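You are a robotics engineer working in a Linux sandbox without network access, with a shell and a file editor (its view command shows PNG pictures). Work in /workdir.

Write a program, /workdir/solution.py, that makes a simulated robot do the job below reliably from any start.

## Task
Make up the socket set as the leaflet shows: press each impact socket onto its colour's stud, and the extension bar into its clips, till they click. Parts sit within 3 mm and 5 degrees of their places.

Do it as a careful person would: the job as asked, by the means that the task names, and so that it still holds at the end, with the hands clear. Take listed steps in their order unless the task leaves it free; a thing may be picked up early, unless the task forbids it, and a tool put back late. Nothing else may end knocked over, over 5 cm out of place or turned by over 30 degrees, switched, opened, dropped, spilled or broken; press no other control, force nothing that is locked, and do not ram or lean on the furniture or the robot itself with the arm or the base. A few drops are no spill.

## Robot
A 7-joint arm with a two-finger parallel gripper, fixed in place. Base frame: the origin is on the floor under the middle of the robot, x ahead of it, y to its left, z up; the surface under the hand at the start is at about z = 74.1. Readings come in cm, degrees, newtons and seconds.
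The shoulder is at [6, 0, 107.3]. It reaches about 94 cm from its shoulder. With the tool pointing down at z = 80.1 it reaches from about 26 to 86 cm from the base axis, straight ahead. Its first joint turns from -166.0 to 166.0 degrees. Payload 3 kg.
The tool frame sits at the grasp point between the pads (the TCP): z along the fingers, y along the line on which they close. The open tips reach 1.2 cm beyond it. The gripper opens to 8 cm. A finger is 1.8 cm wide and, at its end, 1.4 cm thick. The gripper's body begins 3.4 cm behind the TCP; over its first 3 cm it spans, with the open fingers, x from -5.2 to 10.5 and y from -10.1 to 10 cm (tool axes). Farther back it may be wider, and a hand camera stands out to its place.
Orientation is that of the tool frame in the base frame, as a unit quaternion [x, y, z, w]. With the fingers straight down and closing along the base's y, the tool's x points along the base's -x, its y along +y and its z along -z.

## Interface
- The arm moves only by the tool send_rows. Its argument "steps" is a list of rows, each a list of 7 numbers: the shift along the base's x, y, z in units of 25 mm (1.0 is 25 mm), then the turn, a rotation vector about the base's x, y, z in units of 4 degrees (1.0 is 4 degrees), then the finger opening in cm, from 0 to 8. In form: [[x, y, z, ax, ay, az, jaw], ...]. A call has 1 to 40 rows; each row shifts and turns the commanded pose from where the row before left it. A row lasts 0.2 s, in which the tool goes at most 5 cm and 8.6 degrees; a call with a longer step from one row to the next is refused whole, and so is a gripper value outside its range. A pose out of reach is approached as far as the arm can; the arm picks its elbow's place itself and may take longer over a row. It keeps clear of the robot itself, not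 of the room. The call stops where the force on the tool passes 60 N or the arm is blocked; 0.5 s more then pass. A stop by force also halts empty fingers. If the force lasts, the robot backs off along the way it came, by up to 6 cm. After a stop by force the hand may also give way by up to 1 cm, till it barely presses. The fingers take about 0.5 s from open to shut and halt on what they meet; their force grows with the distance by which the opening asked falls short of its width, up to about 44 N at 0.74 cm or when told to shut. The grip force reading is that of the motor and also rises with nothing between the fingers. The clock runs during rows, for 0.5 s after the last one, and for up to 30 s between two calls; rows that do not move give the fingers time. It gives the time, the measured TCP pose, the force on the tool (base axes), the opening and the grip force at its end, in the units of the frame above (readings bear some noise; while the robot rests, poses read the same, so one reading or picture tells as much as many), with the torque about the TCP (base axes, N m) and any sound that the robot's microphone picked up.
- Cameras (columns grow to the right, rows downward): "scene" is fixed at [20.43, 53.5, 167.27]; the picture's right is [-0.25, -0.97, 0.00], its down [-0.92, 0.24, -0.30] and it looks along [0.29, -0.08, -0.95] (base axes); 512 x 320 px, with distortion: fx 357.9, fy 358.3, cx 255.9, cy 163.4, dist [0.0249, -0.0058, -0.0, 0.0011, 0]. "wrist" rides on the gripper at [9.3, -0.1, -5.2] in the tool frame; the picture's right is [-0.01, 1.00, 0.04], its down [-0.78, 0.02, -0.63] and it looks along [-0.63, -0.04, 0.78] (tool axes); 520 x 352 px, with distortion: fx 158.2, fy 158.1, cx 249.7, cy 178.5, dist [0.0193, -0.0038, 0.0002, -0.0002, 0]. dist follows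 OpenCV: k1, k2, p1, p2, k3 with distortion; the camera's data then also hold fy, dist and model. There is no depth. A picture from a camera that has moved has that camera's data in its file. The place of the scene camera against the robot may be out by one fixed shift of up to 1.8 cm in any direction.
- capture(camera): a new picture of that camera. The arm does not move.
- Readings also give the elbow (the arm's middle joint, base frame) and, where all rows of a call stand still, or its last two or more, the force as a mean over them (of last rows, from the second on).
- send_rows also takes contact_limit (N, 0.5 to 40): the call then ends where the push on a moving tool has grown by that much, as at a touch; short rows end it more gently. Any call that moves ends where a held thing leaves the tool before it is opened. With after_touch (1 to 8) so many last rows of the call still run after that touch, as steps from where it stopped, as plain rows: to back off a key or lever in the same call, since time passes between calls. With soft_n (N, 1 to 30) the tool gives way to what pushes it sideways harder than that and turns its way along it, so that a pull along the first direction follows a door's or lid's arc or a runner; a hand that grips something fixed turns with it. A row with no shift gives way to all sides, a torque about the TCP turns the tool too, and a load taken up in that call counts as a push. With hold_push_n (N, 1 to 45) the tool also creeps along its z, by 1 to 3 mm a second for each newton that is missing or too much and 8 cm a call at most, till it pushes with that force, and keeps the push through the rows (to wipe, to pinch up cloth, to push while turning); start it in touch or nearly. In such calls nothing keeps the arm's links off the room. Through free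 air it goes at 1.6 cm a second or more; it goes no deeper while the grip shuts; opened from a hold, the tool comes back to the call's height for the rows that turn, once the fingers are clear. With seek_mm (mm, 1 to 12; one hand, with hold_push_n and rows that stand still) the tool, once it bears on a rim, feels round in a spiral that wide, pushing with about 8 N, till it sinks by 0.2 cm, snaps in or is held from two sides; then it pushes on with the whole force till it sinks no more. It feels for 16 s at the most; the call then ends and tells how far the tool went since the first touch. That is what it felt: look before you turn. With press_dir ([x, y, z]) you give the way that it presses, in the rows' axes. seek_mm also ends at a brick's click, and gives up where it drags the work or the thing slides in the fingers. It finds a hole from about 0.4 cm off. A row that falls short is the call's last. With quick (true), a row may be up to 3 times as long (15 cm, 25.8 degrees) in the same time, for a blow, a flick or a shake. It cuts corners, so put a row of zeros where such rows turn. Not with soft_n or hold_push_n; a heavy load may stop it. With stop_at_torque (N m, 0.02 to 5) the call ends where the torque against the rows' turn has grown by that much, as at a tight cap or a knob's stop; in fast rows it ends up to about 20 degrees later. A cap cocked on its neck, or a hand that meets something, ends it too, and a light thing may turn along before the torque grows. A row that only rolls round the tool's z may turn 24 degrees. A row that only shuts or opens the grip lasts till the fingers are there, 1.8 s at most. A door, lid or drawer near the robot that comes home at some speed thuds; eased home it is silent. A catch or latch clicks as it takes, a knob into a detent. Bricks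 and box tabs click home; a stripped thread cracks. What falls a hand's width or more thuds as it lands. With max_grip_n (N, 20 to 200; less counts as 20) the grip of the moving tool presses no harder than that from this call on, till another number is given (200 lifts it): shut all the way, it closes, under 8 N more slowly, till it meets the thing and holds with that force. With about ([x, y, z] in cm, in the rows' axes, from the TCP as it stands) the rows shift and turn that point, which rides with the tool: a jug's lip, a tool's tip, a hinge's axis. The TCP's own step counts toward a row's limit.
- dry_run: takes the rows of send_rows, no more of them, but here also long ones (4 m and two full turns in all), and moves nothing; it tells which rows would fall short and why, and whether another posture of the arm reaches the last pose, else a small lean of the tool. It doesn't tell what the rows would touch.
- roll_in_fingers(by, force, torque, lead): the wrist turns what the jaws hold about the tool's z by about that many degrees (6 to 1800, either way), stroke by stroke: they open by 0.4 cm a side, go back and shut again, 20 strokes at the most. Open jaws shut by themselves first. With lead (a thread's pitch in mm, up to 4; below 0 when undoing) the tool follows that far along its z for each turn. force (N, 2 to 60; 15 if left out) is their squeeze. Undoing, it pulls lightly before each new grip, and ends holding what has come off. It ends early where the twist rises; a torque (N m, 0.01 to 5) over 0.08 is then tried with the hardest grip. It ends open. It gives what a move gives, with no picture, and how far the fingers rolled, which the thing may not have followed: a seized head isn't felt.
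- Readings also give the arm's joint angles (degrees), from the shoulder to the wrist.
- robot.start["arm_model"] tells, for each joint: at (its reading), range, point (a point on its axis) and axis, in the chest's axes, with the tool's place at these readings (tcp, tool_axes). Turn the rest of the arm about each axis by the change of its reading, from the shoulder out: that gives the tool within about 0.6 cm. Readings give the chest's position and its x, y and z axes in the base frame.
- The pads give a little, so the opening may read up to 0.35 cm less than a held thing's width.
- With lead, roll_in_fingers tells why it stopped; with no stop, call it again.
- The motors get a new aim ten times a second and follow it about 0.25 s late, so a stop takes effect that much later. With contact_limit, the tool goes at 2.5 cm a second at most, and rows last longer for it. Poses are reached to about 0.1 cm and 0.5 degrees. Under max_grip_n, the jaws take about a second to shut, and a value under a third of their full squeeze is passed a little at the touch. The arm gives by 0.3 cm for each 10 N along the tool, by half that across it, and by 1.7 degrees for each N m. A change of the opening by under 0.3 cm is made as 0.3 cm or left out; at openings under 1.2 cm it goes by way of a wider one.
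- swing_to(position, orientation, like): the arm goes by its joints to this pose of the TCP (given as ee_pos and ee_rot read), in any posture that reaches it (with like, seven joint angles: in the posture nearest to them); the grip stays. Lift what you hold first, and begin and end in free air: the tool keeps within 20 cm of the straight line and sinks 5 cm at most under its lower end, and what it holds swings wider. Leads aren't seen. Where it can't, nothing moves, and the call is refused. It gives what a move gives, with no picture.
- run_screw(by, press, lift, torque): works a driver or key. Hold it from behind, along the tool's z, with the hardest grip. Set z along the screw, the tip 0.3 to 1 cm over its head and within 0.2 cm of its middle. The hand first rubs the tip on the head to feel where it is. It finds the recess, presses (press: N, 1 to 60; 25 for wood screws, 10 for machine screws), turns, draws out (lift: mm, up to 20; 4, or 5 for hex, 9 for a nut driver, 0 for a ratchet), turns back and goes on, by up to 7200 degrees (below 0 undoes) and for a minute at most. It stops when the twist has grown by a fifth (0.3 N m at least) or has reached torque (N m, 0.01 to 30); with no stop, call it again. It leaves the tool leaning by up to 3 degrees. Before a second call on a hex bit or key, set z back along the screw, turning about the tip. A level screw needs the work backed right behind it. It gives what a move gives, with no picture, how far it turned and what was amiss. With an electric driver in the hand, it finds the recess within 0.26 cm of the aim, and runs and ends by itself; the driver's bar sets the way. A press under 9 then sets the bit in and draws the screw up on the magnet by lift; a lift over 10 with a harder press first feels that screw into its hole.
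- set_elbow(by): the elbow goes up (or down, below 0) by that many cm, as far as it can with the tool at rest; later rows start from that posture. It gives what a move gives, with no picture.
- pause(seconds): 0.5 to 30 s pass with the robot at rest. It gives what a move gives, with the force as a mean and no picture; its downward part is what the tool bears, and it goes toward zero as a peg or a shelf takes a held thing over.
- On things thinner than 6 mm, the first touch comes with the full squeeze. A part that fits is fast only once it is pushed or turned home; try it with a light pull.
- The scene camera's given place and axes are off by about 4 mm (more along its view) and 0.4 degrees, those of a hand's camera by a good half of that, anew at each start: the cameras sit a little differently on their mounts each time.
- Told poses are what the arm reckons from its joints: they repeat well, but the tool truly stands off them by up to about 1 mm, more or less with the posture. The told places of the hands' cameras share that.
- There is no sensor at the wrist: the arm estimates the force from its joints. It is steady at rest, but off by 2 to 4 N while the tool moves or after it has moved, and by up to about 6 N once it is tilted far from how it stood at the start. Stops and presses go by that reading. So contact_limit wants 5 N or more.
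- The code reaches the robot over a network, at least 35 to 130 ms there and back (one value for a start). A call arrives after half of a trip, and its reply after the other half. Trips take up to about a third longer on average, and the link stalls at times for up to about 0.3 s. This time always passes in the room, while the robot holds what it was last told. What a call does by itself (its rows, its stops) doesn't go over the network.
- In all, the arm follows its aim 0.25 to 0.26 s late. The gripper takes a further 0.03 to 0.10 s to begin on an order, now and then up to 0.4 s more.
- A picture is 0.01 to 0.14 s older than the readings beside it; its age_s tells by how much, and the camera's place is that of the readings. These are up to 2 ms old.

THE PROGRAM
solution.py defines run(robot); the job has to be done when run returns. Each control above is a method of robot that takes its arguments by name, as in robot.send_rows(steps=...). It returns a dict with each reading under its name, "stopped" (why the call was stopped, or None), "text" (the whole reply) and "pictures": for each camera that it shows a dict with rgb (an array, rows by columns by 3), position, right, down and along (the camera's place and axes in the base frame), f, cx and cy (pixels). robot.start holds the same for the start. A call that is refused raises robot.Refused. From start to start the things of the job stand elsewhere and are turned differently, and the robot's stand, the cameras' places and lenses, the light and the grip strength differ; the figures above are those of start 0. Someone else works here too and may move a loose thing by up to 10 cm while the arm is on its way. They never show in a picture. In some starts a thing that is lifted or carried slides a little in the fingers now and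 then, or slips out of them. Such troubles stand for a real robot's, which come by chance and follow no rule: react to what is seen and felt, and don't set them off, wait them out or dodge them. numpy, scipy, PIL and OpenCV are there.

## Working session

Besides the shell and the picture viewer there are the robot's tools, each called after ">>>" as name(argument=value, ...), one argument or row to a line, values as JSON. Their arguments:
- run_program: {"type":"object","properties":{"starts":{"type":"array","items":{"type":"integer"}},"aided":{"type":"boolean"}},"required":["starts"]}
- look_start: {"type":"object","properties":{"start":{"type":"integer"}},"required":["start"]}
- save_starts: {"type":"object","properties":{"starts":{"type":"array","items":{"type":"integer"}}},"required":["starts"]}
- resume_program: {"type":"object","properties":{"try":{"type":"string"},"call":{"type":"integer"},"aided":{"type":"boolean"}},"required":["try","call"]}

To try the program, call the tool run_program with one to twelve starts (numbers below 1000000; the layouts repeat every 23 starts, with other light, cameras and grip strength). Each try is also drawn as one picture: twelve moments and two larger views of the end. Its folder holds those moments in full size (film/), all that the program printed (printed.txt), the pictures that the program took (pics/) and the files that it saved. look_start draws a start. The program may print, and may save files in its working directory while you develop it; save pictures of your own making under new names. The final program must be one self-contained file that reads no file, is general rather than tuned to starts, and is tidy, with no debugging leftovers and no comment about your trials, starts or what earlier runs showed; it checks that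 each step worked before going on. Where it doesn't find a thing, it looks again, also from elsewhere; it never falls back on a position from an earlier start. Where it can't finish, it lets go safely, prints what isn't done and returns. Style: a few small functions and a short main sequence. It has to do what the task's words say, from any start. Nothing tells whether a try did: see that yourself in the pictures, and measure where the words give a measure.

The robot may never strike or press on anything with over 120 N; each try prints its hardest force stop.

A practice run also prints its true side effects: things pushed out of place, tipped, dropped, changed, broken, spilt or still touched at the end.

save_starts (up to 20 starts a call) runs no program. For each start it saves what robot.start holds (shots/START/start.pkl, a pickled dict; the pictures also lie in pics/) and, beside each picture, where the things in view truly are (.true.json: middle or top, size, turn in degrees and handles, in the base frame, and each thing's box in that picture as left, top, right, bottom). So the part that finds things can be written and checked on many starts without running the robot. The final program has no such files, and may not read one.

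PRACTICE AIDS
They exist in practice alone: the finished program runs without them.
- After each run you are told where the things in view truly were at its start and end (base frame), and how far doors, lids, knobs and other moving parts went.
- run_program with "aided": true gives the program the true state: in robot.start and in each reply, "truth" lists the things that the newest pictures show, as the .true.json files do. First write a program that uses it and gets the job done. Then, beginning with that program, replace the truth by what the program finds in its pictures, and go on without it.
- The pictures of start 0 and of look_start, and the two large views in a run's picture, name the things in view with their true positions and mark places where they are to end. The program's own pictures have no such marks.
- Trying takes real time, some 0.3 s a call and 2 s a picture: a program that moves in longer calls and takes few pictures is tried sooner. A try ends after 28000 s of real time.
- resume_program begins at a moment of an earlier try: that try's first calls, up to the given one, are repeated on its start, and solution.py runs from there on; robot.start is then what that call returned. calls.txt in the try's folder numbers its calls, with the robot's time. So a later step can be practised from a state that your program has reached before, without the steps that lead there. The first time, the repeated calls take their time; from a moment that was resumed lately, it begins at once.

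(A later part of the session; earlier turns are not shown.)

```bash
cd /workdir; cat src/00_head.py src/10_geometry.py src/20_kit.py src/30_arm.py
```

```text
"""Make up the socket set: each socket onto its colour's stud, then the bar into its clips."""
from collections import Counter, namedtuple
from contextlib import suppress
from copy import copy
from itertools import product
from operator import itemgetter

import cv2
import numpy as np
from numpy.linalg import inv
from scipy import ndimage
from scipy.spatial.transform import Rotation


class CannotFinish(Exception):
    """The job cannot go on; the message says why."""
# ---------------------------------------------------------------- geometry
# Poses are 4 x 4 matrices; lengths are in cm and angles in degrees.

X, Y, Z = np.eye(3)
first = itemgetter(0)


def norm(v):
    return np.linalg.norm(v, axis=-1)


def unit(v):
    return v / np.maximum(norm(v), 1e-9)[..., None]


def angle(a, b):
    return np.degrees(np.arccos(np.clip(np.sum(unit(a) * unit(b), -1), -1, 1)))


def heading(v):
    return np.degrees(np.arctan2(v[..., 1], v[..., 0]))


def wrap(degrees, period=360):
    return (degrees + period / 2) % period - period / 2


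def ring(degrees):
    """Level unit vectors with these headings."""
    a = np.radians(degrees)
    return np.stack([np.cos(a), np.sin(a), np.zeros_like(a)], -1)


def ramp(value, zero, one):
    return np.clip((value - zero) / (one - zero), 0, 1)


def shift(offset):
    pose = np.eye(4)
    pose[:3, 3] = offset
    return pose


def turn(rotvec):
    pose = np.eye(4)
    pose[:3, :3] = cv2.Rodrigues(np.radians(np.asarray(rotvec, float)))[0]
    return pose


def turn_of(pose):
    return Rotation.from_matrix(pose[..., :3, :3]).as_rotvec(degrees=True)


def lean(start, end):
    """The shortest turn that takes one direction to another."""
    return turn(unit(np.cross(start, end)) * angle(start, end))


def frame(origin, z, x=Z):
    """The pose with this z axis whose x axis is nearest to the given one."""
    z = unit(z)
    y = np.cross(z, x)
    y = unit(y if norm(y) > 1e-6 else np.cross(z, X))
    pose = shift(origin)
    pose[:3, :3] = np.column_stack([np.cross(y, z), y, z])
    return pose


def apply(pose, points):
    return points @ pose[:3, :3].T + pose[:3, 3]


def grid(xs, ys, zs):
    return np.stack(np.meshgrid(xs, ys, zs, indexing="ij"), -1).reshape(-1, 3).astype(float)
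# ---------------------------------------------------------------- the kit
# Nominal measures; the kit's actual scale is measured on the holder. The holder's frame
# lies in the middle of its top, x along the rows, y toward the row of large sockets.

Colour = namedtuple("Colour", "hue spread saturation")
WHITE = Colour(0, 180, 0)
SOCKETS = {  # by size in mm, in the leaflet's order: radius, length, stud's x and y, colour
    24: (1.72, 4.0, -2.9, 5.4, Colour(88, 32, 0.42)),  # green
    22: (1.58, 3.8, -8.7, 5.4, Colour(1, 11, 0.8)),  # orange
    30: (2.12, 4.0, 8.7, 5.4, Colour(-47, 20, 0.27)),  # pink
    27: (1.92, 4.0, 2.9, 5.4, Colour(-93, 28, 0.27)),  # purple
    17: (1.25, 3.8, -2.9, -0.4, Colour(27, 12, 0.8)),  # yellow
    15: (1.22, 3.8, -8.7, -0.4, WHITE),
    21: (1.51, 3.8, 8.7, -0.4, Colour(183, 25, 0.4)),  # blue
    19: (1.38, 3.8, 2.9, -0.4, Colour(-25, 15, 0.65)),  # red
}
TABLE_COLOUR = Colour(110, 55, 0.08)
BOARD_COLOUR = Colour(9, 15, 0.22)
DISC_MARGIN = 0.33  # a stud's coloured disc is this much wider than its socket
PLATE = np.array([23.7, 16.8, 1.45])
STUD_HEIGHT = 1.3
SQUARE = 0.65  # half the width of a stud, and of a square hole
BOARD_HEIGHT = 0.92
BAND = np.array([1.94, 3.18])  # the edges of a socket's coloured band, from the end with the square hole
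BAR_SECTIONS = [(1.2, -7.0, -4.6), (0.8, -4.6, 5.7), (0.66, 5.7, 7.0)]  # radius, from, to
BAR_SEAT = np.array([0, -5.8, 1.6])
HOLDER_BOXES = ([((0, 0, -PLATE[2] / 2), PLATE / 2)]  # middles and half sizes
                + [((x, -5.8, 1.1), (0.6, 1.3, 1.1)) for x in (-2.5, 2.5)]
                + [((x, y, 0), (SQUARE, SQUARE, STUD_HEIGHT)) for _, _, x, y, _ in SOCKETS.values()])


def solid_gap(*gaps):
    """Signed distance from a solid, given the distances from its crossed slabs."""
    outside = np.sqrt(sum(np.maximum(gap, 0) ** 2 for gap in gaps))
    return outside + np.minimum(np.maximum.reduce(gaps), 0)


class Part:
    """A socket or the bar. Its frame lies in its middle: z points away from the end with
    the square hole, x at one of that hole's flats."""

    def __init__(self, name, sections, ends, seat, colour=None, band=None):
        self.name, self.sections, self.seat, self.colour, self.band = name, sections, seat, colour, band
        self.ends = ends  # the polygon on each end: number of flats, and half the width across them
        self.is_socket = colour is not None
        self.radius, self.length = sections[:, 0].max(), 2 * sections[-1, 2]
        self.pose = None  # where it is thought to lie
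        self.leads = []  # other poses at which it seemed to show, the likeliest first
        self.failed_grasps = []
        self.clicked = False

    def gap(self, pose, points):
        local = apply(inv(pose), points)
        out, z = norm(local[..., :2]), local[..., 2]
        return np.minimum.reduce([solid_gap(out - radius, np.maximum(low - z, z - high))
                                  for radius, low, high in self.sections])

    def hull(self):
        return np.vstack([radius * ring(np.arange(0, 360, 30)) + z * Z
                          for radius, low, high in self.sections for z in np.linspace(low, high, 4)])

    def width(self, grip):
        """How far apart the fingers stand when it has this pose between them."""
        return self.length if abs(grip[1, 2]) > 0.7 else 2 * np.median(self.sections[:, 0])

    def rest_height(self, axis):
        """How high its middle is over its lowest point."""
        return max(radius * norm(axis[:2]) - min(low * axis[2], high * axis[2])
                   for radius, low, high in self.sections)


def make_parts(scale):
    square = (4, scale * SQUARE)
    sockets = [Part(f"{size} mm socket", scale * np.array([(radius, -length / 2, length / 2)]),
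                    (square, (6, scale * size / 20)), shift(scale * np.array([x, y, length / 2])),
                    colour, scale * (BAND - length / 2))
               for size, (radius, length, x, y, colour) in SOCKETS.items()]
    bar = Part("extension bar", scale * np.array(BAR_SECTIONS), (square, square), frame(scale * BAR_SEAT, X))
    return sockets + [bar]
# ---------------------------------------------------------------- the arm

DOWN = np.diag([-1.0, 1.0, -1.0, 1.0])
OPEN = 8.0
Posture = namedtuple("Posture", "elbow wrist hinge slack twist roll")


def finger_points(jaw, side):
    """Points on one finger, in the tool frame."""
    return np.vstack([grid([-half, 0, half], side * (jaw / 2 + np.array([0, thick])), [z])
                      for z, half, thick in ((1.2, 0.87, 1.4), (0.3, 0.88, 1.65), (-0.6, 0.9, 1.95),
                                             (-1.6, 1.0, 2.3), (-2.7, 1.05, 2.65))])


def body_points(lens):
    """Points on the gripper's body, its camera and the last link, in the tool frame."""
    across = np.linspace(-1, 1, 13)
    return np.vstack([grid([-1.9, 0, 1.9], 9.2 * across, [-3.4]),
                      grid([-2.3, 2.3], 10.1 * across, [-4.4]),
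                      grid([-2.8, 2.8], 10.4 * across[::2], [-7.0, -9.8]),
                      grid([0], [-10.2, 10.2], [-4.4, -7.0]),
                      grid([-5.25, -3.7], [-2.1, 0, 2.1], [-4.65, -8.6]),
                      apply(turn(45 * Z), grid([-9.0], [-2.2, 2.2], [-11.0, -15.0])),
                      grid([4.0, 6.5], [-1.5, 1.5], [-6.0]),
                      lens + grid([-1.2, 0.45], [-1.8, 0, 1.8], [-0.05]),
                      lens + grid([1.5], [-1.8, 0, 1.8], [-1.8, -4.0])]
                     + [5 * ring(np.arange(0, 360, 30)) - z * Z for z in (12, 16, 20, 25)])


class Arm:
    """Moves the tool, and knows what the arm can reach."""

    def __init__(self, robot):
        self.robot = robot
        model = robot.start["arm_model"]
        point, axis = np.array(model["point"]), np.array(model["axis"])
        self.shoulder = point[0] + robot.start["chest position"]
        self.upper, self.fore = norm(point[3] - point[0]), norm(point[4] - point[3])
        self.skew = np.radians(angle(point[4] - point[3], axis[4]))
        self.hand_length = (model["tcp"] - point[4]) @ axis[6]
        self.crank = norm(np.cross(model["tcp"] - point[4], axis[6]))
        self.roll_range = np.array(model["range"][6])
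        self.jaw, self.clicks = OPEN, 0
        self.read(robot.start)
        self.aim = self.pose

    def read(self, reply):
        self.pose = shift(reply["ee_pos"])
        self.pose[:3, :3] = Rotation.from_quat(reply["ee_rot"]).as_matrix()
        self.force, self.gap = np.array(reply["ft_force"]), reply["finger_gap"]
        self.elbow = np.array(reply["elbow"])
        self.clicks += any(sound in str(reply.get("heard")) for sound in ("snap", "click"))

    def posture(self, poses):
        """The arm's posture, elbow up, for each of these tool poses."""
        z = poses[..., :3, 2]
        wrist = top = poses[..., :3, 3] - self.hand_length * z - self.shoulder
        for _ in range(4):
            out, span = unit(wrist * [1, 1, 0]), np.clip(norm(wrist), 10, self.upper + self.fore - 1e-6)
            bend = np.arccos((span ** 2 + self.fore ** 2 - self.upper ** 2) / (2 * span * self.fore))
            slope = (np.arcsin(unit(wrist)[..., 2]) - bend)[..., None]
            forearm = out * np.cos(slope - self.skew) + Z * np.sin(slope - self.skew)
            left, hinge = np.cross(Z, out), np.cross(forearm, z)
            hinge = hinge * np.sign(np.sum(hinge * left, -1))[..., None] + 0.05 * left
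            crank = unit(np.cross(z, hinge))
            wrist, hinge = top - self.crank * crank, np.cross(crank, z)
        elbow = wrist - self.fore * (out * np.cos(slope) + Z * np.sin(slope))
        roll = np.degrees(np.arctan2(*(np.sum(hinge * poses[..., :3, i], -1) for i in (0, 1))))
        middle = self.roll_range.mean()
        return Posture(elbow + self.shoulder, wrist + self.shoulder, hinge,
                       self.upper + self.fore - norm(wrist), angle(hinge, left), middle + wrap(roll - middle))

    def strain(self, poses):
        """A cost that grows toward the limits of the arm and is infinite beyond them."""
        posture = self.posture(poses)
        spare_roll = np.minimum(posture.roll - self.roll_range[0], self.roll_range[1] - posture.roll)
        cost = (4 * ramp(posture.slack, 2.5, 0) ** 2 + 4 * ramp(posture.slack, 38, 48)
                + 2 * ramp(spare_roll, 25, 8) + 4 * ramp(posture.twist, 55, 90))
        return np.where((posture.slack < 0.05) | (posture.slack > 48) | (spare_roll < 8), np.inf, cost)

    def polar(self, pose):
        """Bearing, distance, height, sideways and inward lean, and spin of a tool pose."""
        offset = pose[:3, 3] - self.shoulder
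        local = turn(-heading(offset) * Z) @ pose
        tilt = lean(-Z, local[:3, 2])
        roll = self.posture(pose).roll
        spin = wrap(heading((inv(tilt) @ local @ DOWN)[:3, 0]) + roll) - roll
        return np.array([heading(offset), norm(offset[:2]), pose[2, 3], *turn_of(tilt)[:2], spin])

    def from_polar(self, bearing, distance, height, sideways, inward, spin):
        return (shift(self.shoulder * [1, 1, 0]) @ turn(bearing * Z) @ shift([distance, 0, height])
                @ turn([sideways, inward, 0]) @ turn(spin * Z) @ DOWN)

    def path(self, goals, step=4.5):
        """One pose a row through the goals: round the base, and within the wrist's range."""
        poses = [self.aim]
        for goal in goals:
            start, end = self.polar(poses[-1]), self.polar(goal)
            change = end - start
            way = norm(np.array([np.radians(change[0]) * max(start[1], end[1]), *change[1:3]]))
            tilt = np.radians(max(norm(start[3:5]), norm(end[3:5])))
            swing = np.hypot(change[0] + change[5], norm(change[3:5]) + tilt * abs(change[0]))
            rows = int(np.ceil(max(way / step, swing / 7.5, 1)))
            pace = np.array([0.5] + [1.0] * (rows - 1) + [0.5] if step > 1 and rows > 1 else [1.0] * rows)
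            poses += [self.from_polar(*(start + share * change)) for share in np.cumsum(pace) / rows]
        return poses[1:]

    def follow(self, poses, free=True, **options):
        """Send one row for each pose; tells whether the tool went the whole way. After a move
        that ends in free air, the reckoned aim is drawn toward the measured pose."""
        for start in range(0, len(poses), 40):
            chunk = poses[start:start + 40]
            rows = [np.r_[(b - a)[:3, 3] / 2.5, turn_of(b @ inv(a)) / 4, self.jaw].tolist()
                    for a, b in zip([self.aim] + chunk, chunk)]
            reply = self.robot.send_rows(steps=rows, **options)
            self.read(reply)
            if reply["stopped"] or "out of reach" in reply["text"]:
                self.aim = self.pose
                return False
            self.aim = chunk[-1]
        if free:
            error = inv(self.aim) @ self.pose
            self.aim = self.aim @ shift(0.4 * error[:3, 3]) @ turn(0.4 * turn_of(error))
        return True

    def move(self, goal, step=2.0, **options):
        return self.follow(self.path([goal], step), **options)

    def set_jaw(self, opening):
        self.jaw = float(min(opening, OPEN))
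        self.follow([self.aim] * 2, free=False)

    def raise_elbow(self):
        """The elbow drifts aside as the hand turns; all plans take it to be up."""
        for _ in range(3):
            if abs(np.cross(self.elbow - self.shoulder, unit((self.posture(self.pose).wrist - self.shoulder) * (X + Y)))[2]) > 7:
                with suppress(self.robot.Refused):
                    self.read(self.robot.set_elbow(by=20))
```

```bash
cd /workdir; cat src/70_plan.py src/80_job.py
```

```text
# ---------------------------------------------------------------- planning

STANDOFF = 4.5  # the hand takes its last look from this far before a grasp
TRAVEL_HEIGHT = 7.0  # of the lowest point of hand and load over the table
Grasp = namedtuple("Grasp", "pose grip jaw cost")  # the grip is the part's pose in the tool frame


def hand_points(job, jaw):
    """Points on the hand and on its load, in the tool frame."""
    load = [apply(job.grip, job.load.hull())] if job.load else []
    return np.vstack([job.body, finger_points(jaw, -1), finger_points(jaw, 1)] + load)


def crowding(job, poses, jaw, load=None):
    """A cost for each tool pose that grows as hand or wrist come near to anything but the load."""
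    def gap(points):
        placed = points @ poses[:, :3, :3].transpose(0, 2, 1) + poses[:, None, :3, 3]
        return job.bench.gap(placed, load).min(1), job.bench.clutter_gap(placed).min(1)

    fingers, finger_clutter = gap(np.vstack([finger_points(jaw, -1), finger_points(jaw, 1)]))
    body, body_clutter = gap(job.body)
    posture = job.arm.posture(poses)
    back = unit(posture.elbow - posture.wrist)
    joints = np.stack([posture.wrist + aside * posture.hinge + along * back
                       for aside, along in ((0, 0), (7.5, 0), (6, 8), (3, 16), (0, 24))], 1)
    wrist = job.bench.gap(joints, load).min(1) - 5.5
    cost = (3 * ramp(fingers, 0.6, 0) ** 2 + 6 * ramp(np.minimum(body, wrist), 1.8, 0) ** 2
            + 30 * ramp(finger_clutter, 0.2, -0.6) + 10 * ramp(body_clutter, 0.8, -2))
    return np.where((fingers < 0.15) | (body < 0.4) | (wrist < 0.4), np.inf, cost)


def pose_cost(job, poses, jaw, load=None):
    poses = np.array(poses)
    cost = job.arm.strain(poses)
    reachable = np.isfinite(cost)
    if reachable.any():
        cost[reachable] += crowding(job, poses[reachable], jaw, load)
    return cost


def effort(arm, start, poses):
    """A small cost for turning the hand from one pose to each of the others."""
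    poses = np.array(poses)
    roll = abs(arm.posture(poses).roll - arm.posture(start).roll)
    return (roll + 2 * angle(poses[:, :3, 2], start[:3, 2])) / 300


def raised(job, pose):
    """The tool pose, lifted as far as travelling asks."""
    lowest = apply(pose, hand_points(job, OPEN))[:, 2].min()
    return shift(max(0, job.bench.table + TRAVEL_HEIGHT - lowest) * Z) @ pose


def backed_off(pose, distance):
    """The tool pose, moved up as straight as fingers on both sides of a thing allow."""
    return shift(distance * unit(Z - pose[2, 1] * pose[:3, 1])) @ pose


def plan_route(job, goal):
    """Rows to a raised goal: up and across, drawn in toward the base as far as tall things ask."""
    arm, bench = job.arm, job.bench
    points = hand_points(job, OPEN)
    ends = np.array([arm.polar(arm.aim), arm.polar(goal)])
    hang = max(-(points @ pose[2, :3]).min() for pose in [arm.aim] + arm.path([goal]))
    ends[:, 2] = np.maximum(ends[:, 2], bench.table + TRAVEL_HEIGHT + hang)
    routes = []
    for farthest, rise in ((np.inf, 0), (70, 0), (62, 0), (54, 0), (54, 6), (46, 6)):
        inner = ends + [0, 0, rise, 0, 0, 0]
        inner[:, 1] = np.minimum(inner[:, 1], farthest)
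        stops = [arm.from_polar(*stop) for stop in (ends[0], *inner, ends[1])] + [goal]
        stops = [a for a, b in zip(stops, stops[1:]) if not np.allclose(a, b, atol=0.05)] + [goal]
        route = arm.path(stops, 3.5 if job.load else 4.5)
        room = min(bench.barrier_gap(apply(pose, points)).min() for pose in route)
        stretch = arm.posture(np.array(route)).slack.min()
        routes.append((len(route) / 100 - min(room, 2.5) - 5 * min(stretch, 0.3), route))
    return min(routes, key=first)[1]


def plan_view(job, target, dislike, distance=17.0, spins=range(-90, 181, 45)):
    """A tool pose that shows the target well; dislike(sights) is a cost for each direction of sight."""
    arm, bench = job.arm, job.bench
    poses, sights, costs = [], [], []
    for inward, nod, spin, aside, farther in product((0, -20, -40), (0, 25), spins, (12, 25, 36), (0, 4, 9, 16, 30)):
        pose = arm.from_polar(heading(target - arm.shoulder), 0, 0, 0, inward, spin) @ turn(nod * Y)
        sights.append((pose @ turn(-aside * Y))[:3, 2])
        pose[:3, 3] = target - (distance + farther) * sights[-1] - pose[:3, :3] @ job.lens
        poses.append(pose)
        costs.append(farther / 4 + abs(aside - 30) / 25 + 10 * (raised(job, pose) - pose)[2, 3])
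    sights = np.array(sights)
    costs = costs + dislike(sights) + pose_cost(job, poses, OPEN, job.load) + effort(arm, arm.aim, poses)
    costs += 3 * ramp(bench.gap(target - np.arange(4, 16)[:, None, None] * sights).min(0), 1.2, 0)
    costs += 6 * ramp(bench.barrier_gap(np.array([apply(pose, job.body) for pose in poses])).min(1), 4, 1)
    return raised(job, poses[np.argmin(costs)] if np.isfinite(costs.min()) else arm.aim)


def socket_grasps(part):
    """Yields grasps across the socket from all sides: near its top where that helps to stand it up."""
    base = part.pose if part.pose[2, 2] > 0.9 else frame(part.pose[:3, 3], part.pose[:3, 2])
    top = part.length / 2 - 0.7
    for around, slant, flip in product(range(0, 360, 15), (0, 15, 30, 40, 45, 50, 70, 90, 110, 130, 140), (0, 180)):
        side, hand = base @ turn(around * Z), turn(slant * Y) @ DOWN @ turn(flip * Z)
        if (side @ hand)[2, 2] < -0.58 and (slant or not flip):
            along = top if slant < 60 else -top if part.pose[2, 2] < -0.5 else 0
            for out in (0, 0.3, 0.6) if slant else (0,):
                pose = side @ shift([out, 0, along]) @ hand
                yield Grasp(pose, inv(pose) @ part.pose, 2 * part.radius, out)


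def cramped_grasps(part):
    """Yields more grasps for a lying socket: by its ends, off its middle, and askew, from
    where it swings into line as the fingers shut."""
    level = frame(part.pose[:3, 3], part.pose[:3, 2])
    outline = grid([0], np.linspace(-1, 1, 15) * part.radius, np.linspace(-0.5, 0.5, 21) * part.length)
    ways = [*product([0], (0, -20, 20, -30, 30, -40, 40), (0, -0.5, 0.5, -1, 1)),
            *product([90], (0, -12, 12, -24, 24), (0, -0.5, 0.5))]
    for square, skew, aside in ways:
        aligned, askew = (level @ turn(way * X) @ shift(aside * Z) for way in (square, square + skew))
        points = apply(inv(askew) @ level, outline)
        across = points[abs(points[:, 2]) < 1, 1]
        askew = askew @ shift((across.min() + across.max()) / 2 * Y)
        for bank, slant, flip, out in product((0,) if square else (0, -15, 15), range(40, 141, 10), (0, 180), (0.3, 0.65)):
            hand = shift(out * X) @ turn(bank * Z) @ turn(slant * Y) @ DOWN @ turn(flip * Z)
            cost = 1 + square / 90 + abs(skew) / 3 + abs(aside) + out + abs(bank) / 15
            yield Grasp(askew @ hand, inv(aligned @ hand) @ part.pose, round(np.ptp(across), 1), cost)


def bar_grasps(part):
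    """Yields grasps across the shaft, best at its middle and square to the flats of its ends."""
    level = frame(part.pose[:3, 3], part.pose[:3, 2])
    roll = wrap(heading((inv(level) @ part.pose)[:3, 0]), 90)
    for around, slant, flip, along, out in product((roll, 0.6 * roll, 0, -10, 10, -20, 20, -35, 35), range(50, 131, 20), (0, 180),
                                                   (-0.2, -3.0, 2.0, 4.0), (0.35, 0.65)):
        hand = turn(slant * Y) @ DOWN @ turn(flip * Z)
        pose = level @ turn(around * Z) @ shift([out, 0, along]) @ hand
        sees_hole = hand[2, 0] < 0
        cost = abs(around - roll) / 5 + abs(slant - 90) / 15 + abs(along + 0.5) + out + (0 if sees_hole else 1.5)
        yield Grasp(pose, inv(pose) @ part.pose, 2 * part.sections[1, 0], cost)


def rate_grasps(job, part, grasps):
    """Those of the grasps that are feasible, with some play in the jaws, the cheapest first."""
    poses, grips, spans, costs = map(np.array, zip(*grasps))
    costs = costs + effort(job.arm, job.arm.aim, poses)
    for failed in part.failed_grasps:
        costs += 8 * ramp(norm(turn_of(poses @ inv(failed))), 50, 0) * ramp(norm((poses - failed)[:, :3, 3]), 2.5, 1)
    grasps = []
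    for span, (play, price) in product(set(spans), ((1.6, 0), (0.8, 1))):
        same = np.nonzero(spans == span)[0]
        total = costs[same] + price + pose_cost(job, poses[same], span + play)
        grasps += [Grasp(poses[i], grips[i], span + play, cost) for i, cost in zip(same, total) if cost < np.inf]
    return sorted(grasps, key=lambda grasp: grasp.cost)


def seat_places(job, part, grip):
    """Yields (part pose, cost) for the ways in which the part fits its seat; the bar is best laid with flats level."""
    if not part.is_socket and abs(inv(grip)[2, 3]) > 0.9:
        return
    for roll in range(0, 360, 90 if part.is_socket else 3):
        place = job.bench.holder @ part.seat @ turn(roll * Z)
        tilt = angle(place[:3, :3] @ grip[2, :3], -Z)
        if tilt < 25:
            yield place, tilt / 2 if part.is_socket else tilt / 10 + np.sqrt(3 * abs(wrap(roll, 90)))


def standing_places(job, part, grip):
    """Yields (part pose, cost) for standing a socket on the free spot; a slight lean rights itself."""
    slant = angle(grip[:3, 2], -Z)
    if not part.is_socket or slant > 58:
        return
    for spin, tip in product(range(0, 360, 30), (0, 5, 10, 15) if slant > 25 else (0,)):
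        place = turn(spin * Z) @ turn(tip * unit(np.cross(inv(grip)[:3, 2], -Z)))
        yield shift(job.spot + part.rest_height(place[:3, 2]) * Z) @ place, 8 + (tip / 7) ** 2


def lying_places(job, part, grip):
    """Yields (part pose, cost) for laying the part on the free spot, so that it is easy to take again."""
    if abs(grip[2, 2]) > 0.8:
        return
    held = inv(frame(grip[:3, 3], grip[:3, 2], -Z)) @ grip
    roll = 0 if part.is_socket else wrap(heading(held[:3, 0]), 90)
    levels = np.array([frame(job.spot + part.radius * Z, way) for way in ring(np.arange(0, 360, 30))])
    regrasps = levels @ shift([0.6, 0, 1.2]) @ turn((45 if part.is_socket else 90) * Y) @ DOWN @ turn(180 * Z)
    for (level, sequel), share in product(zip(levels, pose_cost(job, regrasps, 4.0, part)), {1, 0.5, 0} if roll else {0}):
        yield level @ turn(-share * roll * Z) @ held, 17 + min(sequel, 12) / 2 + (1 - share) * abs(roll) / 4


ASIDE = (standing_places, lying_places)
ALL_PLACES = (seat_places, *ASIDE)


def plan_place(job, part, grip, start, kinds=ALL_PLACES):
    """The cheapest (cost, tool pose, kind) with which the part, so gripped, can be put somewhere."""
    options = [(place, cost, kind) for kind in kinds for place, cost in kind(job, part, grip)]
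    if not options:
        return np.inf, None, None
    places, costs, kinds = zip(*options)
    tools = np.array(places) @ inv(grip)
    costs = costs + pose_cost(job, tools, part.width(grip) + 0.8, part) + effort(job.arm, start, tools)
    best = np.argmin(costs)
    return costs[best], tools[best], kinds[best]


def best_grasp(job, part, grasps):
    """The (cost, grasp) that is cheapest along with the place to which it can bring the part."""
    least, best, tried = np.inf, None, Counter()
    for grasp in rate_grasps(job, part, grasps):
        family = (*np.round(grasp.grip[:3, 2], 1), round(inv(grasp.grip)[2, 3]))
        if grasp.cost >= least or sum(tried.values()) > 250:
            break
        if tried[family] < (3 if part.is_socket and grasp.grip[2, 2] > -0.9 else 24):
            before = pose_cost(job, [backed_off(grasp.pose, way) for way in (1.5, 3, STANDOFF)], grasp.jaw).max()
            tried[family] += before < np.inf
            cost = grasp.cost + before / 4 + plan_place(job, part, grasp.grip, grasp.pose)[0]
            least, best = min((least, best), (cost, grasp), key=first)
    return least, best


def plan_grasp(job, part):
    """The grasp that brings the part to its seat, or else a step nearer to that; or None."""
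    cost, grasp = best_grasp(job, part, (socket_grasps if part.is_socket else bar_grasps)(part))
    if cost > 20 and part.is_socket and abs(part.pose[2, 2]) < 0.5:
        cost, grasp = min((cost, grasp), best_grasp(job, part, cramped_grasps(part)), key=first)
    return grasp
# ---------------------------------------------------------------- moving about and looking

TABLE_GUESS = 74.1  # the table's height as the task gives it
SURE = 0.06  # a part with this merit counts as found


class Job:
    """The robot, what it knows of the bench, and what it holds."""

    def __init__(self, robot):
        self.robot, self.arm, self.camera = robot, Arm(robot), Camera()
        picture = robot.start["pictures"]["wrist"]
        self.camera.learn_white(picture["rgb"], 0.04)
        self.lens = apply(inv(self.arm.pose), picture["position"])
        self.body = body_points(self.lens)
        self.bench = self.spot = None
        self.load = self.grip = None  # the part in the fingers, and its pose in the tool frame

    def look(self):
        view = View(self.robot.capture(camera="wrist")["pictures"]["wrist"], self.camera)
        view.blank_hand(self.arm.pose, self.arm.gap)
        return view.develop()

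    def travel(self, goal):
        """Go over everything, then feel down to the goal; tells whether the tool got there."""
        above = raised(self, goal)
        if not self.arm.follow(plan_route(self, above)):
            return False
        self.arm.raise_elbow()
        return np.allclose(above, goal) or self.arm.move(goal, 0.5, contact_limit=10)

    def look_at(self, target, dislike, **options):
        self.travel(plan_view(self, target, dislike, **options))
        return self.look()


def slanting(degrees):
    return lambda sights: abs(angle(sights, -Z) - degrees) / 15


def survey(job, bearing):
    """Views from high up of the table round this bearing."""
    side = np.sign(bearing - job.arm.polar(job.arm.aim)[0]) or 1
    views = []
    for aside, distance, height, inward in ((-36, 52, 30, 10), (-12, 56, 30, 10), (12, 56, 30, 10),
                                            (36, 52, 30, 10), (25, 36, 24, 25), (-25, 36, 24, 25)):
        pose = job.arm.from_polar(bearing + side * aside, distance, TABLE_GUESS + height, 0, inward, 0)
        if job.bench:
            job.travel(pose)
        else:
            job.arm.move(pose, 4.5)
        views.append(job.look())
    return views


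def holder_hint(job):
    """Where the scene camera seems to show the holder."""
    view = View(job.robot.capture(camera="scene")["pictures"]["scene"], Camera())
    view.camera.learn_white(view.rgb, 0.04)
    return spot_holder(view.develop(), np.array([20, 0, TABLE_GUESS + PLATE[2]]), 75, SCALES)[1][:3, 3]


def map_bench(job):
    """Find the holder, calibrate the hand's camera on it, and map what lies round it."""
    near = holder_hint(job)
    for elsewhere in (0, 50, 25, 0, 50):
        bearing = np.clip(heading(near - job.arm.shoulder), -20, 80)
        overviews = survey(job, bearing)
        job.camera.learn_white([view.rgb for view in overviews[:4]], 0.04)
        job.camera.error = np.zeros(8)
        sightings = [sighting for view in overviews if (sighting := sight_holder(view.develop(), near, 45))]
        if not sightings:
            near = 55 * ring(elsewhere) + near * Z
            continue
        job.bench, near = Bench(*sightings[-1], overviews), sightings[-1][0][:3, 3]
        close = [job.look_at(near, slanting(slant), spins=[spin])
                 for spin, slant in ((-90, 30), (0, 5), (0, 50), (90, 10), (170, 25))]
        if found := calibrate(overviews + close, near):
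            job.bench = Bench(*found, [view.develop() for view in overviews])
            for part in job.bench.parts:
                part.leads = gather_leads(job.bench, overviews, part)
                part.pose = part.leads.pop(0) if part.leads else None
            return
    raise CannotFinish("the holder was not found")


def check_holder(job, view):
    """Bring the holder's pose up to date; tells whether the view shows it."""
    bench = job.bench
    seated = [part for part in bench.parts if part.clicked]
    blockers = [(part, pose) for part, pose in bench.placed(job.load) if not part.clicked]
    blockers += [(job.load, job.arm.pose @ job.grip)] if job.load else []
    spotted = spot_holder(view, bench.holder[:3, 3], 14, [bench.scale], seated)[1]
    share, pose = max((track_holder(view, start, bench.scale, seated, blockers, reach)
                       for start, reach in ((bench.holder, 0.4), (spotted, 0.9))), key=first)
    if share > 0.68:
        bench.holder = pose
    return share > 0.68


def find_holder_again(job):
    for distance, slant, spin in ((24, 10, 0), (30, 30, 0), (24, 20, 90), (24, 20, -90)):
        if check_holder(job, job.look_at(job.bench.holder[:3, 3], slanting(slant), distance=distance, spins=[spin])):
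            return
    raise CannotFinish("the holder is no longer to be seen")


def inspect(job, part, guess):
    """Look at a place from two sides or more; if the part is near there, note its pose and its neighbours'."""
    def dislike(sights):
        off_axis = angle(sights, guess[:3, 2])
        cost = 3 * ramp(abs(off_axis - 90), 45, 70) if part.is_socket else abs(off_axis - 55) / 12
        return cost + slanting(35)(sights) + sum(5 * ramp(angle(sights, target - view.eye), 45, 0) for view in views)

    bench, views, merit = job.bench, [], 0
    while len(views) < 2 or (SURE / 8 < merit < 2 * SURE and len(views) < 4):
        target = apply(guess, (0 if part.is_socket else -2.5) * Z)
        views.append(job.look_at(target, dislike))
        merit, pose = identify(bench, views[-2:], part, guess[:3, 3])
        if merit < SURE and len(views) > 1:  # it may have been moved between the views
            merit, pose = identify(bench, views[-1:], part, guess[:3, 3])
            merit = min(merit, SURE / 2)
        guess = pose if merit > SURE / 8 else guess
    for other in bench.parts:
        if other is not part and not other.clicked:
            sureness, pose = identify(bench, views[-2:], other, guess[:3, 3], 16)
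            other.pose = pose if sureness > 2 * SURE else other.pose
    if merit > SURE:
        part.pose = guess
        bench.chart_rests(views[-2:], guess[:3, 3])
    return merit > SURE


def places_to_seek(job, part):
    """Yields poses near which the part may be: the known ones, then those that new, wider looks suggest."""
    bench, known, part.pose = job.bench, part.pose, None
    yield from [known] * (known is not None)
    while part.leads:
        yield part.leads.pop(0)
    yield from gather_leads(bench, survey(job, heading(bench.holder[:3, 3] - job.arm.shoulder)), part)
    for target in bench.search_grid(bench.holder if known is None else known, job.arm.shoulder):
        merit, pose = identify(bench, [job.look_at(target, slanting(15), distance=26)], part, target, 22)
        if merit > SURE / 2:
            yield pose


def locate(job, part):
    if not any(inspect(job, part, guess) for guess in places_to_seek(job, part)):
        raise CannotFinish(f"the {part.name} was not found")
    part.leads = []
```

```bash
cd /workdir; cat src/85_handle.py src/90_main.py dev/log.py dev/lg.sh dev/ds.py
```

```text
# ---------------------------------------------------------------- handling the parts

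GIVE = 0.04  # cm by which arm and pads yield to each newton of a push
FULL_PUSH = 52.0


def holding(job):
    """Shut the fingers, if they are not yet; tells whether the load is between them."""
    job.arm.set_jaw(0)
    return job.arm.gap > 0.6 * job.load.width(np.eye(4))


def pick(job, part):
    """Take the part; tells whether it is in the fingers."""
    arm, bench = job.arm, job.bench
    job.spot = bench.free_spot(part, arm.shoulder)
    grasp = plan_grasp(job, part)
    if grasp is None:
        return False
    arm.jaw = float(min(grasp.jaw, OPEN))
    arrived = job.travel(backed_off(grasp.pose, STANDOFF))
    pose, shares = fit_part([job.look()], part, part.pose, (0.4, 0.25, 0.15), (0.2, 0.2, 0.05, 3, 3, 3),
                            bench.placed(part), rolled=True)
    if arrived and shares[0] > 0.55 and norm((pose - part.pose)[:3, 3]) < 0.6:
        if arm.move(grasp.pose, 0.35, contact_limit=8):
            job.load, job.grip = part, grasp.grip
            if holding(job) and arm.move(backed_off(grasp.pose, 2), 1):
                part.pose, part.failed_grasps = None, []
                return True
            job.load = None
            arm.set_jaw(grasp.jaw)
        arm.move(backed_off(arm.aim, 2))
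    part.failed_grasps.append(grasp.pose)
    return False


def check_grip(job, view):
    """Bring the load's pose in the fingers up to date."""
    part, views = job.load, [view.relative_to(job.arm.pose)]
    best = 0.6, job.grip
    for slide, tip in product((0, 0.6, 1.2), (0, -20, 20)):
        start = turn(tip * Y) @ shift(-slide * job.arm.pose[2, :3]) @ job.grip
        grip, shares = measure_part(views, part, start, spread=(0.3, 0.1, 0.3, 4, 4, 10))
        best = max(best, (shares[0] - 0.1 * bool(slide or tip), grip), key=first)
        if best[0] > 0.8:
            break
    job.grip = best[1]


def check_spot(job, view):
    """Choose another free spot if the view shows that something has come to lie on this one."""
    bench = job.bench
    layer = np.where(view.cover(apply(job.arm.pose @ job.grip, job.load.hull())), np.nan, view.likeness(TABLE_COLOUR))
    near = norm(bench.cells - job.spot) < job.load.length / 2 + 4
    taken = opened(near & bench.bare & (view.read(np.float32(layer), bench.cells) < 0.2), 0.8)
    if taken.any():
        bench.bare &= ~taken
        check_holder(job, view)
        job.spot = bench.free_spot(job.load, job.arm.shoulder)


def push(arm, rest, force, lowest):
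    """Press down in small steps, giving way sideways, up to a click, that force or that height;
    rest is what the force read in free air. Tells whether it clicked."""
    clicks = arm.clicks
    while arm.clicks == clicks and (arm.force - rest)[2] < force and arm.pose[2, 3] > lowest:
        felt = arm.force - rest
        step = np.clip(GIVE * (force - felt[2]) / 2, 0.15, 0.3)
        if not arm.follow([shift(0.008 * felt * (X + Y) - step * Z) @ arm.aim], free=False):
            break
    return arm.clicks > clicks


def wiggle(arm):
    """Rub round a little, twisting to and fro, so that a part on the edge of its seat slides in."""
    arm.follow([shift(0.12 * ring(phase)) @ arm.aim @ turn(4 * ring(phase / 2)[1] * Z) for phase in range(0, 720, 60)]
               + [arm.aim], free=False)


def ease(arm, rest):
    """Take the push back without pulling."""
    for _ in range(3):
        if (arm.force - rest)[2] > 6:
            arm.follow([shift(0.8 * GIVE * (arm.force - rest)[2] * Z) @ arm.aim], free=False)


def let_go(job):
    """Open the fingers a little and draw them off the load."""
    arm = job.arm
    job.load.pose, job.load = arm.pose @ job.grip, None
    arm.set_jaw(arm.gap + 0.8)
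    arm.move(backed_off(arm.aim, 3), 1)


def set_down(job, goal):
    """Lower the load until the table bears it, and let go."""
    arm = job.arm
    if arm.move(shift(0.4 * Z) @ goal, 0.5, contact_limit=8):
        push(arm, arm.force, 4.5, goal[2, 3] - 0.3)
    let_go(job)


def press_in(job, goal):
    """Press the load onto its seat and let go. If it does not go in, lift it again and tell so."""
    arm, part = job.arm, job.load
    if arm.move(shift((job.bench.scale * STUD_HEIGHT + 0.35) * Z) @ goal, 0.5, contact_limit=8):
        rest, entered, lowest = arm.force, goal[2, 3] + 0.8 * job.bench.scale, goal[2, 3] - 0.6
        part.clicked = push(arm, rest, 12, lowest)
        if arm.pose[2, 3] > entered:
            wiggle(arm)
            part.clicked = push(arm, rest, 16, lowest)
        if part.clicked or arm.pose[2, 3] <= entered:
            part.clicked = part.clicked or push(arm, rest, FULL_PUSH, lowest)
            ease(arm, rest)
            let_go(job)
            return True
    arm.move(shift(3 * Z) @ arm.aim, 1)
    return False


def deliver(job, kinds):
    """Carry the load to its seat and press it home, or set it down where it can be taken better."""
    arm, part, misses = job.arm, job.load, 0
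    for _ in range(10):
        cost, goal, kind = plan_place(job, part, job.grip, arm.aim, kinds if misses < 3 else ASIDE)
        if cost == np.inf:
            break
        job.travel(raised(job, goal))
        view = job.look()
        if not holding(job):
            part.pose, job.load = frame((arm.pose @ job.grip)[:3, 3] * (X + Y) + (job.bench.table + 2) * Z, Z), None
            return
        check_grip(job, view)
        if kind is not seat_places:
            check_spot(job, view)
        elif not check_holder(job, view):
            find_holder_again(job)
        cost, goal, _ = plan_place(job, part, job.grip, arm.aim, [kind])
        if cost == np.inf or norm((raised(job, goal) - arm.aim)[:3, 3]) > 3:
            continue
        job.travel(raised(job, goal))
        if kind is not seat_places:
            set_down(job, goal)
            return
        if press_in(job, goal):
            return
        misses += 1
    raise CannotFinish(f"the {part.name} could not be put anywhere")


def on_its_seat(bench, part):
    offset = inv(bench.holder @ part.seat) @ part.pose
    rise = (part.pose - bench.holder @ part.seat)[:3, 3]
    return angle(offset[:3, 2], Z) < 10 and norm(rise[:2]) < 0.4 and rise[2] < 1.05 * bench.scale


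def press_home(job, part):
    """Press a part that sits loosely on its seat with the fingertips."""
    arm, seat = job.arm, job.bench.holder @ part.seat
    top = (part.length if part.is_socket else part.width(np.eye(4))) / 2 + 1.2
    arm.jaw = float(2 * part.radius - 1.2) if part.is_socket else 0.0
    poses = [shift(seat[:3, 3] + top * Z) @ turn(spin * Z) @ DOWN for spin in range(0, 360, 15)]
    goal = poses[np.argmin(pose_cost(job, poses, arm.jaw, part) + effort(arm, arm.aim, poses))]
    if job.travel(shift(1.8 * Z) @ goal):
        rest = arm.force
        clicked = push(arm, rest, FULL_PUSH, goal[2, 3] - 0.6)
        part.clicked = clicked or ((arm.force - rest)[2] >= FULL_PUSH and arm.pose[2, 3] < goal[2, 3] + 0.1)
        arm.move(shift(3 * Z) @ goal, 1)


def fit(job, part):
    """Bring one part from wherever it lies into its seat."""
    for _ in range(10):
        job.arm.jaw = OPEN
        locate(job, part)
        if on_its_seat(job.bench, part):
            press_home(job, part)
        elif pick(job, part):
            deliver(job, ALL_PLACES)
        if part.clicked:
            return
    raise CannotFinish(f"the {part.name} would not go home")


def withdraw(job):
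    """Put down whatever is still held, and take the hand clear."""
    arm = job.arm
    if job.load:
        goal = shift(job.spot - (arm.aim @ job.grip)[:3, 3]) @ arm.aim
        goal = shift((job.bench.table - apply(goal, hand_points(job, arm.gap))[:, 2].min()) * Z) @ goal
        job.travel(raised(job, goal))
        set_down(job, goal)
    if job.bench:
        job.travel(arm.from_polar(arm.polar(arm.aim)[0], 42, job.bench.table + 25, 0, 0, 0))
# ---------------------------------------------------------------- the job


def run(robot):
    job = Job(robot)
    try:
        map_bench(job)
        for part in job.bench.parts:
            fit(job, part)
        print("All eight sockets and the extension bar have clicked home.")
    except (CannotFinish, robot.Refused) as trouble:
        parts = job.bench.parts if job.bench else make_parts(1)
        print(f"Stopped: {trouble}. Not fitted: {', '.join(part.name for part in parts if not part.clicked)}.")
    finally:
        withdraw(job)


# ---- dev logging
import pickle as _pk, time as _tm, traceback as _tb
np.set_printoptions(precision=2,suppress=True,linewidth=200)
_TN={'fifteen':15,'seventeen':17,'nineteen':19,'twenty-one':21,'twenty-two':22,'twenty-four':24,'twenty-seven':27,'thirty':30}
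def _tname(t): return 'extension bar' if 'extension' in t['name'] else '%d mm socket'%_TN[t['name'].split('-milli')[0]] if 'impact' in t['name'] else t['name']
_S=dict(n=0,t=0,T={},V=[],job=None,log=None,ev=[])
def _L(*a):
    print('%3d %4.0f'%(_S['n'],_S['t']),*[('%.2f'%x if isinstance(x,(float,np.floating)) else x) for x in a],file=_S['log'],flush=True)
def _E(*a):
    _L('!!',*a); _S['ev'].append('%d:'%_S['n']+' '.join('%.2f'%x if isinstance(x,(float,np.floating)) else str(x) for x in a))
def _err(name,P):
    t=_S['T'].get(name)
    if P is None: return 'None'
    s='%s ax%s'%(P[:3,3].round(1),P[:3,2])
    return s if t is None else s+' err%s tilt %d'%((P[:3,3]-t['centre']).round(2),t['tilt'])
class _Rob:
    def __init__(o,r): o.r=r; o.start=r.start; o.Refused=r.Refused
    def __getattr__(o,k):
        def f(**a):
            r=getattr(o.r,k)(**a); _S['n']+=1; _S['t']=r.get('time_s',_S['t']); _S['q']=r.get('joint angles',_S.get('q'))
            if k=='capture':
                _S['T'].update({_tname(t):t for t in r.get('truth') or []})
                if a['camera']=='wrist': _S['V'].append(dict(n=_S['n'],pic={x:y for x,y in r['pictures']['wrist'].items() if x!='rgb'},all=dict(_S['T'])))
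            if r.get('stopped'): _E('STOP',str(r['stopped'])[:60]); _L(r['text'][:400].replace('\n',' '))
            elif 'out of reach' in r['text']: _E('REACH')
            if r.get('heard') and r['heard']!='snap': _E('heard',r['heard'])
            if k=='send_rows' and len(a['steps'])==1: _L('      z',r['ee_pos'][2],*['%.0f'%x for x in r['ft_force']],r.get('heard',''))
            return r
        return f
def _wrap(name,after):
    f=globals()[name]
    def g(*a,**k):
        t=_tm.process_time(); r=f(*a,**k); after(r,_tm.process_time()-t,*a,**k); return r
    globals()[name]=g
_look=Job.look
def _lk(j):
    v=_look(j); b=j.bench
    _S['V'][-1].update(tool=j.arm.pose,gap=j.arm.gap,load=j.load and j.load.name,grip=j.grip,holder=b and b.holder,parts=b and [(p.pose,p.clicked) for p in b.parts]); _L('  look',j.arm.polar(j.arm.pose).round(),np.array(_S['q']).round(),'gap',j.arm.gap); return v
Job.look=_lk
_wrap('identify',lambda r,t,b,vs,p,near,w=14:(w!=16 or r[0]>.05) and _L('   id' if w!=16 else '     other',p.name[:2],len(vs),float(r[0]),_err(p.name,r[1])))
_wrap('inspect',lambda r,t,j,p,g:_L(' inspect',p.name[:2],r,t) if r else _E('miss',p.name[:2]))
_wrap('calibrate',lambda r,t,*a:_L('calib',_err('socket holder',r[0]),r[1],_S['job'].camera.error) if r else _E('nocalib'))
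_wrap('plan_grasp',lambda r,t,j,p:_L(' grasp',p.name[:2],float(r.cost),'jaw',float(r.jaw),j.arm.polar(r.pose).round(1),'grip',r.grip[:3,3],r.grip[:3,2],'spot',j.spot,t) if r else _E('nograsp',p.name[:2]))
_wrap('fit_part',lambda r,t,vs,p,P,re,*a,**k:re[0]==0.4 and _L('   pre',float(r[1][0]),(r[0]-P)[:3,3],_err(p.name,P)))
_wrap('pick',lambda r,t,j,p:_L(' picked gap',j.arm.gap,'of',p.width(j.grip)) if r else _E('nopick',p.name[:2]))
_wrap('measure_part',lambda r,t,vs,p,P,*a,**k:'spread' in k and _L('   hand',float(r[1][0]),(r[0]-_S['job'].grip)[:3,3],'ang',angle(r[0][:3,2],_S['job'].grip[:3,2]),'roll',wrap(heading((inv(_S['job'].grip)@r[0])[:3,0]),90),_err(p.name,_S['job'].arm.pose@r[0])))
_wrap('track_holder',lambda r,t,v,P,*a:_L('   holder',float(r[0]),(r[1]-_S['job'].bench.holder)[:2,3],'yaw',heading(r[1][:3,0]),*((r[1][:2,3]-h['centre'][:2],h['yaw']) if (h:=_S['T'].get('socket holder')) else ())))
_wrap('find_holder_again',lambda r,t,j:_E('refind holder'))
_wrap('survey',lambda r,t,j,b:_S['n']>20 and _E('survey'))
_wrap('press_home',lambda r,t,j,p:_E('press_home',p.name[:2],p.clicked))
_wrap('set_down',lambda r,t,j,g:_L(' set down',j.arm.polar(g).round(2)))
_wrap('press_in',lambda r,t,j,g:_L(' pressed',j.arm.polar(g).round(2)) if r else _E('noentry',float(g[2,3])))
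_wrap('deliver',lambda r,t,j,k:j.arm.gap<1 and _E('lost'))
_wrap('wiggle',lambda r,t,a:_E('wiggle'))
_wrap('fit',lambda r,t,j,p:_L('FITTED',p.name,t))
_init=Job.__init__
def _in(j,r): _S['job']=j; _init(j,r)
Job.__init__=_in
_run=run
def run(robot):
    _S['log']=open('log.txt','w')
    try: _run(_Rob(robot))
    except Exception: _L(_tb.format_exc()); raise
    finally:
        j=_S['job']; print(_S['ev'][:14]); _L('cpu',_tm.process_time())
        if j.bench: j.bench.cells=None
        _pk.dump(dict(V=_S['V'],camera=j.camera.__dict__,ev=_S['ev'],scale=j.bench and j.bench.scale,start={k:v for k,v in robot.start.items() if k!='pictures'},lens=j.lens),open('data.pkl','wb'))
#!/bin/bash
# lg.sh RUN from to : compact log
awk -v a=$2 -v b=$3 '$1>=a && $1<=b' /workdir/runs/$1/log.txt | grep -v "other\|inspect" | awk '/   z /{printf "%s/%s%s ",$4,$7,$8; next}{print}' | sed 's/  */ /g; s/\[ /[/g; s/\. / /g; s/\.\]/]/g' | cut -c1-${4:-300}
import sys,pickle,glob,json,time
sys.path.insert(0,'/workdir/dev')
from lib import *
from mont import mont
np.set_printoptions(precision=2,suppress=True,linewidth=170)
TN={'fifteen':15,'seventeen':17,'nineteen':19,'twenty-one':21,'twenty-two':22,'twenty-four':24,'twenty-seven':27,'thirty':30}
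def tname(t):
    return 'extension bar' if 'extension' in t['name'] else '%d mm socket'%TN[t['name'].split('-milli')[0]] if 'impact' in t['name'] else t['name']
def tpose(t):
    c=np.array(t['centre'],float); y=float(t['yaw'])
    if 'extension' in t['name']: return frame(c,ring(y))
    return frame(c,ring(y-90)) if t['tilt']>60 else frame(c,Z,ring(y))
def hpose(h):
    S=h['size'][0]/23.67
    return shift([*h['centre'][:2],h['foot_top_z'][0]+1.45*S])@turn(h['yaw']*Z),S
def load(n):
    return pickle.load(open(glob.glob(f'/workdir/runs/01[123]_start{n}/data.pkl')[0],'rb'))
def shot(n):
    s=pickle.load(open(f'/workdir/shots/{n}/start.pkl','rb')); s['truth']=json.load(open(f'/workdir/shots/{n}/pics/000_scene.true.json'))['things']; return s
def bgr(p): return np.ascontiguousarray(p['rgb'][...,::-1])
def crop(v,im,c,half,size=150,aspect=1):
    uv=v.project(c); h=max(norm(v.project(c+half*unit(np.cross(c-v.eye,a)))-uv) for a in (X,Y,Z+.01)); f=size/2/h
    M=np.array([[f,0,size*aspect/2-f*uv[0]],[0,f,size/2-f*uv[1]]])
    return cv2.warpAffine(im,M,(int(size*aspect),size),flags=cv2.INTER_CUBIC),M
def setup(n):
    P,s,err,white=pickle.load(open('/workdir/dev/calib.pkl','rb'))[n]; cam=Camera(); cam.error,cam.white=err,white; D=load(n)
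    def view(d):
        v=View(d['pic'],cam); v.blank_hand(d['tool'],d['gap']); return v.develop()
    return D,Bench(P,s,[view(d) for d in D[:6]]),view
def show(v,rgb,p,P,c=None,txt='',size=200):
    im,M=crop(v,np.ascontiguousarray(rgb[...,::-1]),P[:3,3] if c is None else c,p.length/2+1.8,size)
    im=(255*(im/255)**0.75).astype(np.uint8)
    for q in v.project(carry(P,[part_outline(p,apply(inv(P),v.eye),True)])[:,0])@M[:,:2].T+M[:,2]:
        if abs(q).max()<1e4: cv2.circle(im,tuple(q.round().astype(int)),1,(255,255,0))
    for i,t in enumerate(txt.split('\n')): cv2.putText(im,t,(3,14+i*(size-20)),0,.45,(0,255,255))
    return im
class Run:
    def __init__(o,pat):
        o.dir=sorted(glob.glob('/workdir/runs/'+pat))[-1]; o.D=pickle.load(open(o.dir+'/data.pkl','rb')); o.cam=Camera(); o.cam.__dict__.update(o.D['camera'])
        fs=sorted(glob.glob(o.dir+'/pics/*_wrist.png'),key=lambda f:int(f.split('/')[-1].split('_')[0]))[1:]; o.V={d['n']:dict(d,f=f) for d,f in zip(o.D['V'],fs)}; o.parts={p.name[:2]:p for p in make_parts(o.D['scale'] or 1)}
    def rgb(o,n): return cv2.imread(o.V[n]['f'])[...,::-1]
    def view(o,n):
        d=o.V[n]; v=View(dict(d['pic'],rgb=o.rgb(n)),o.cam); v.blank_hand(d['tool'],d['gap']); return v.develop()
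    def job(o,n):
        d=o.V[n]; j=Job.__new__(Job); r=type('R',(),dict(start=o.D['start'])); j.arm=Arm(r); j.arm.pose=j.arm.aim=d['tool']; j.arm.gap=d['gap']; j.camera=o.cam; j.lens=o.D['lens']; j.body=body_points(j.lens)
        ks=list(o.V); b=j.bench=Bench(o.V[ks[min(12,len(ks)-1)]]['holder'],o.D['scale'],[o.view(k) for k in ks[:6]]); b.holder=d['holder']
        for p,(P,c) in zip(b.parts,d['parts']): p.pose,p.clicked=P,c
        j.P={p.name[:2]:p for p in b.parts}; j.load=d['load'] and j.P[d['load'][:2]]; j.grip=d['grip']; j.spot=b.free_spot(j.load or b.parts[0],j.arm.shoulder); return j
```

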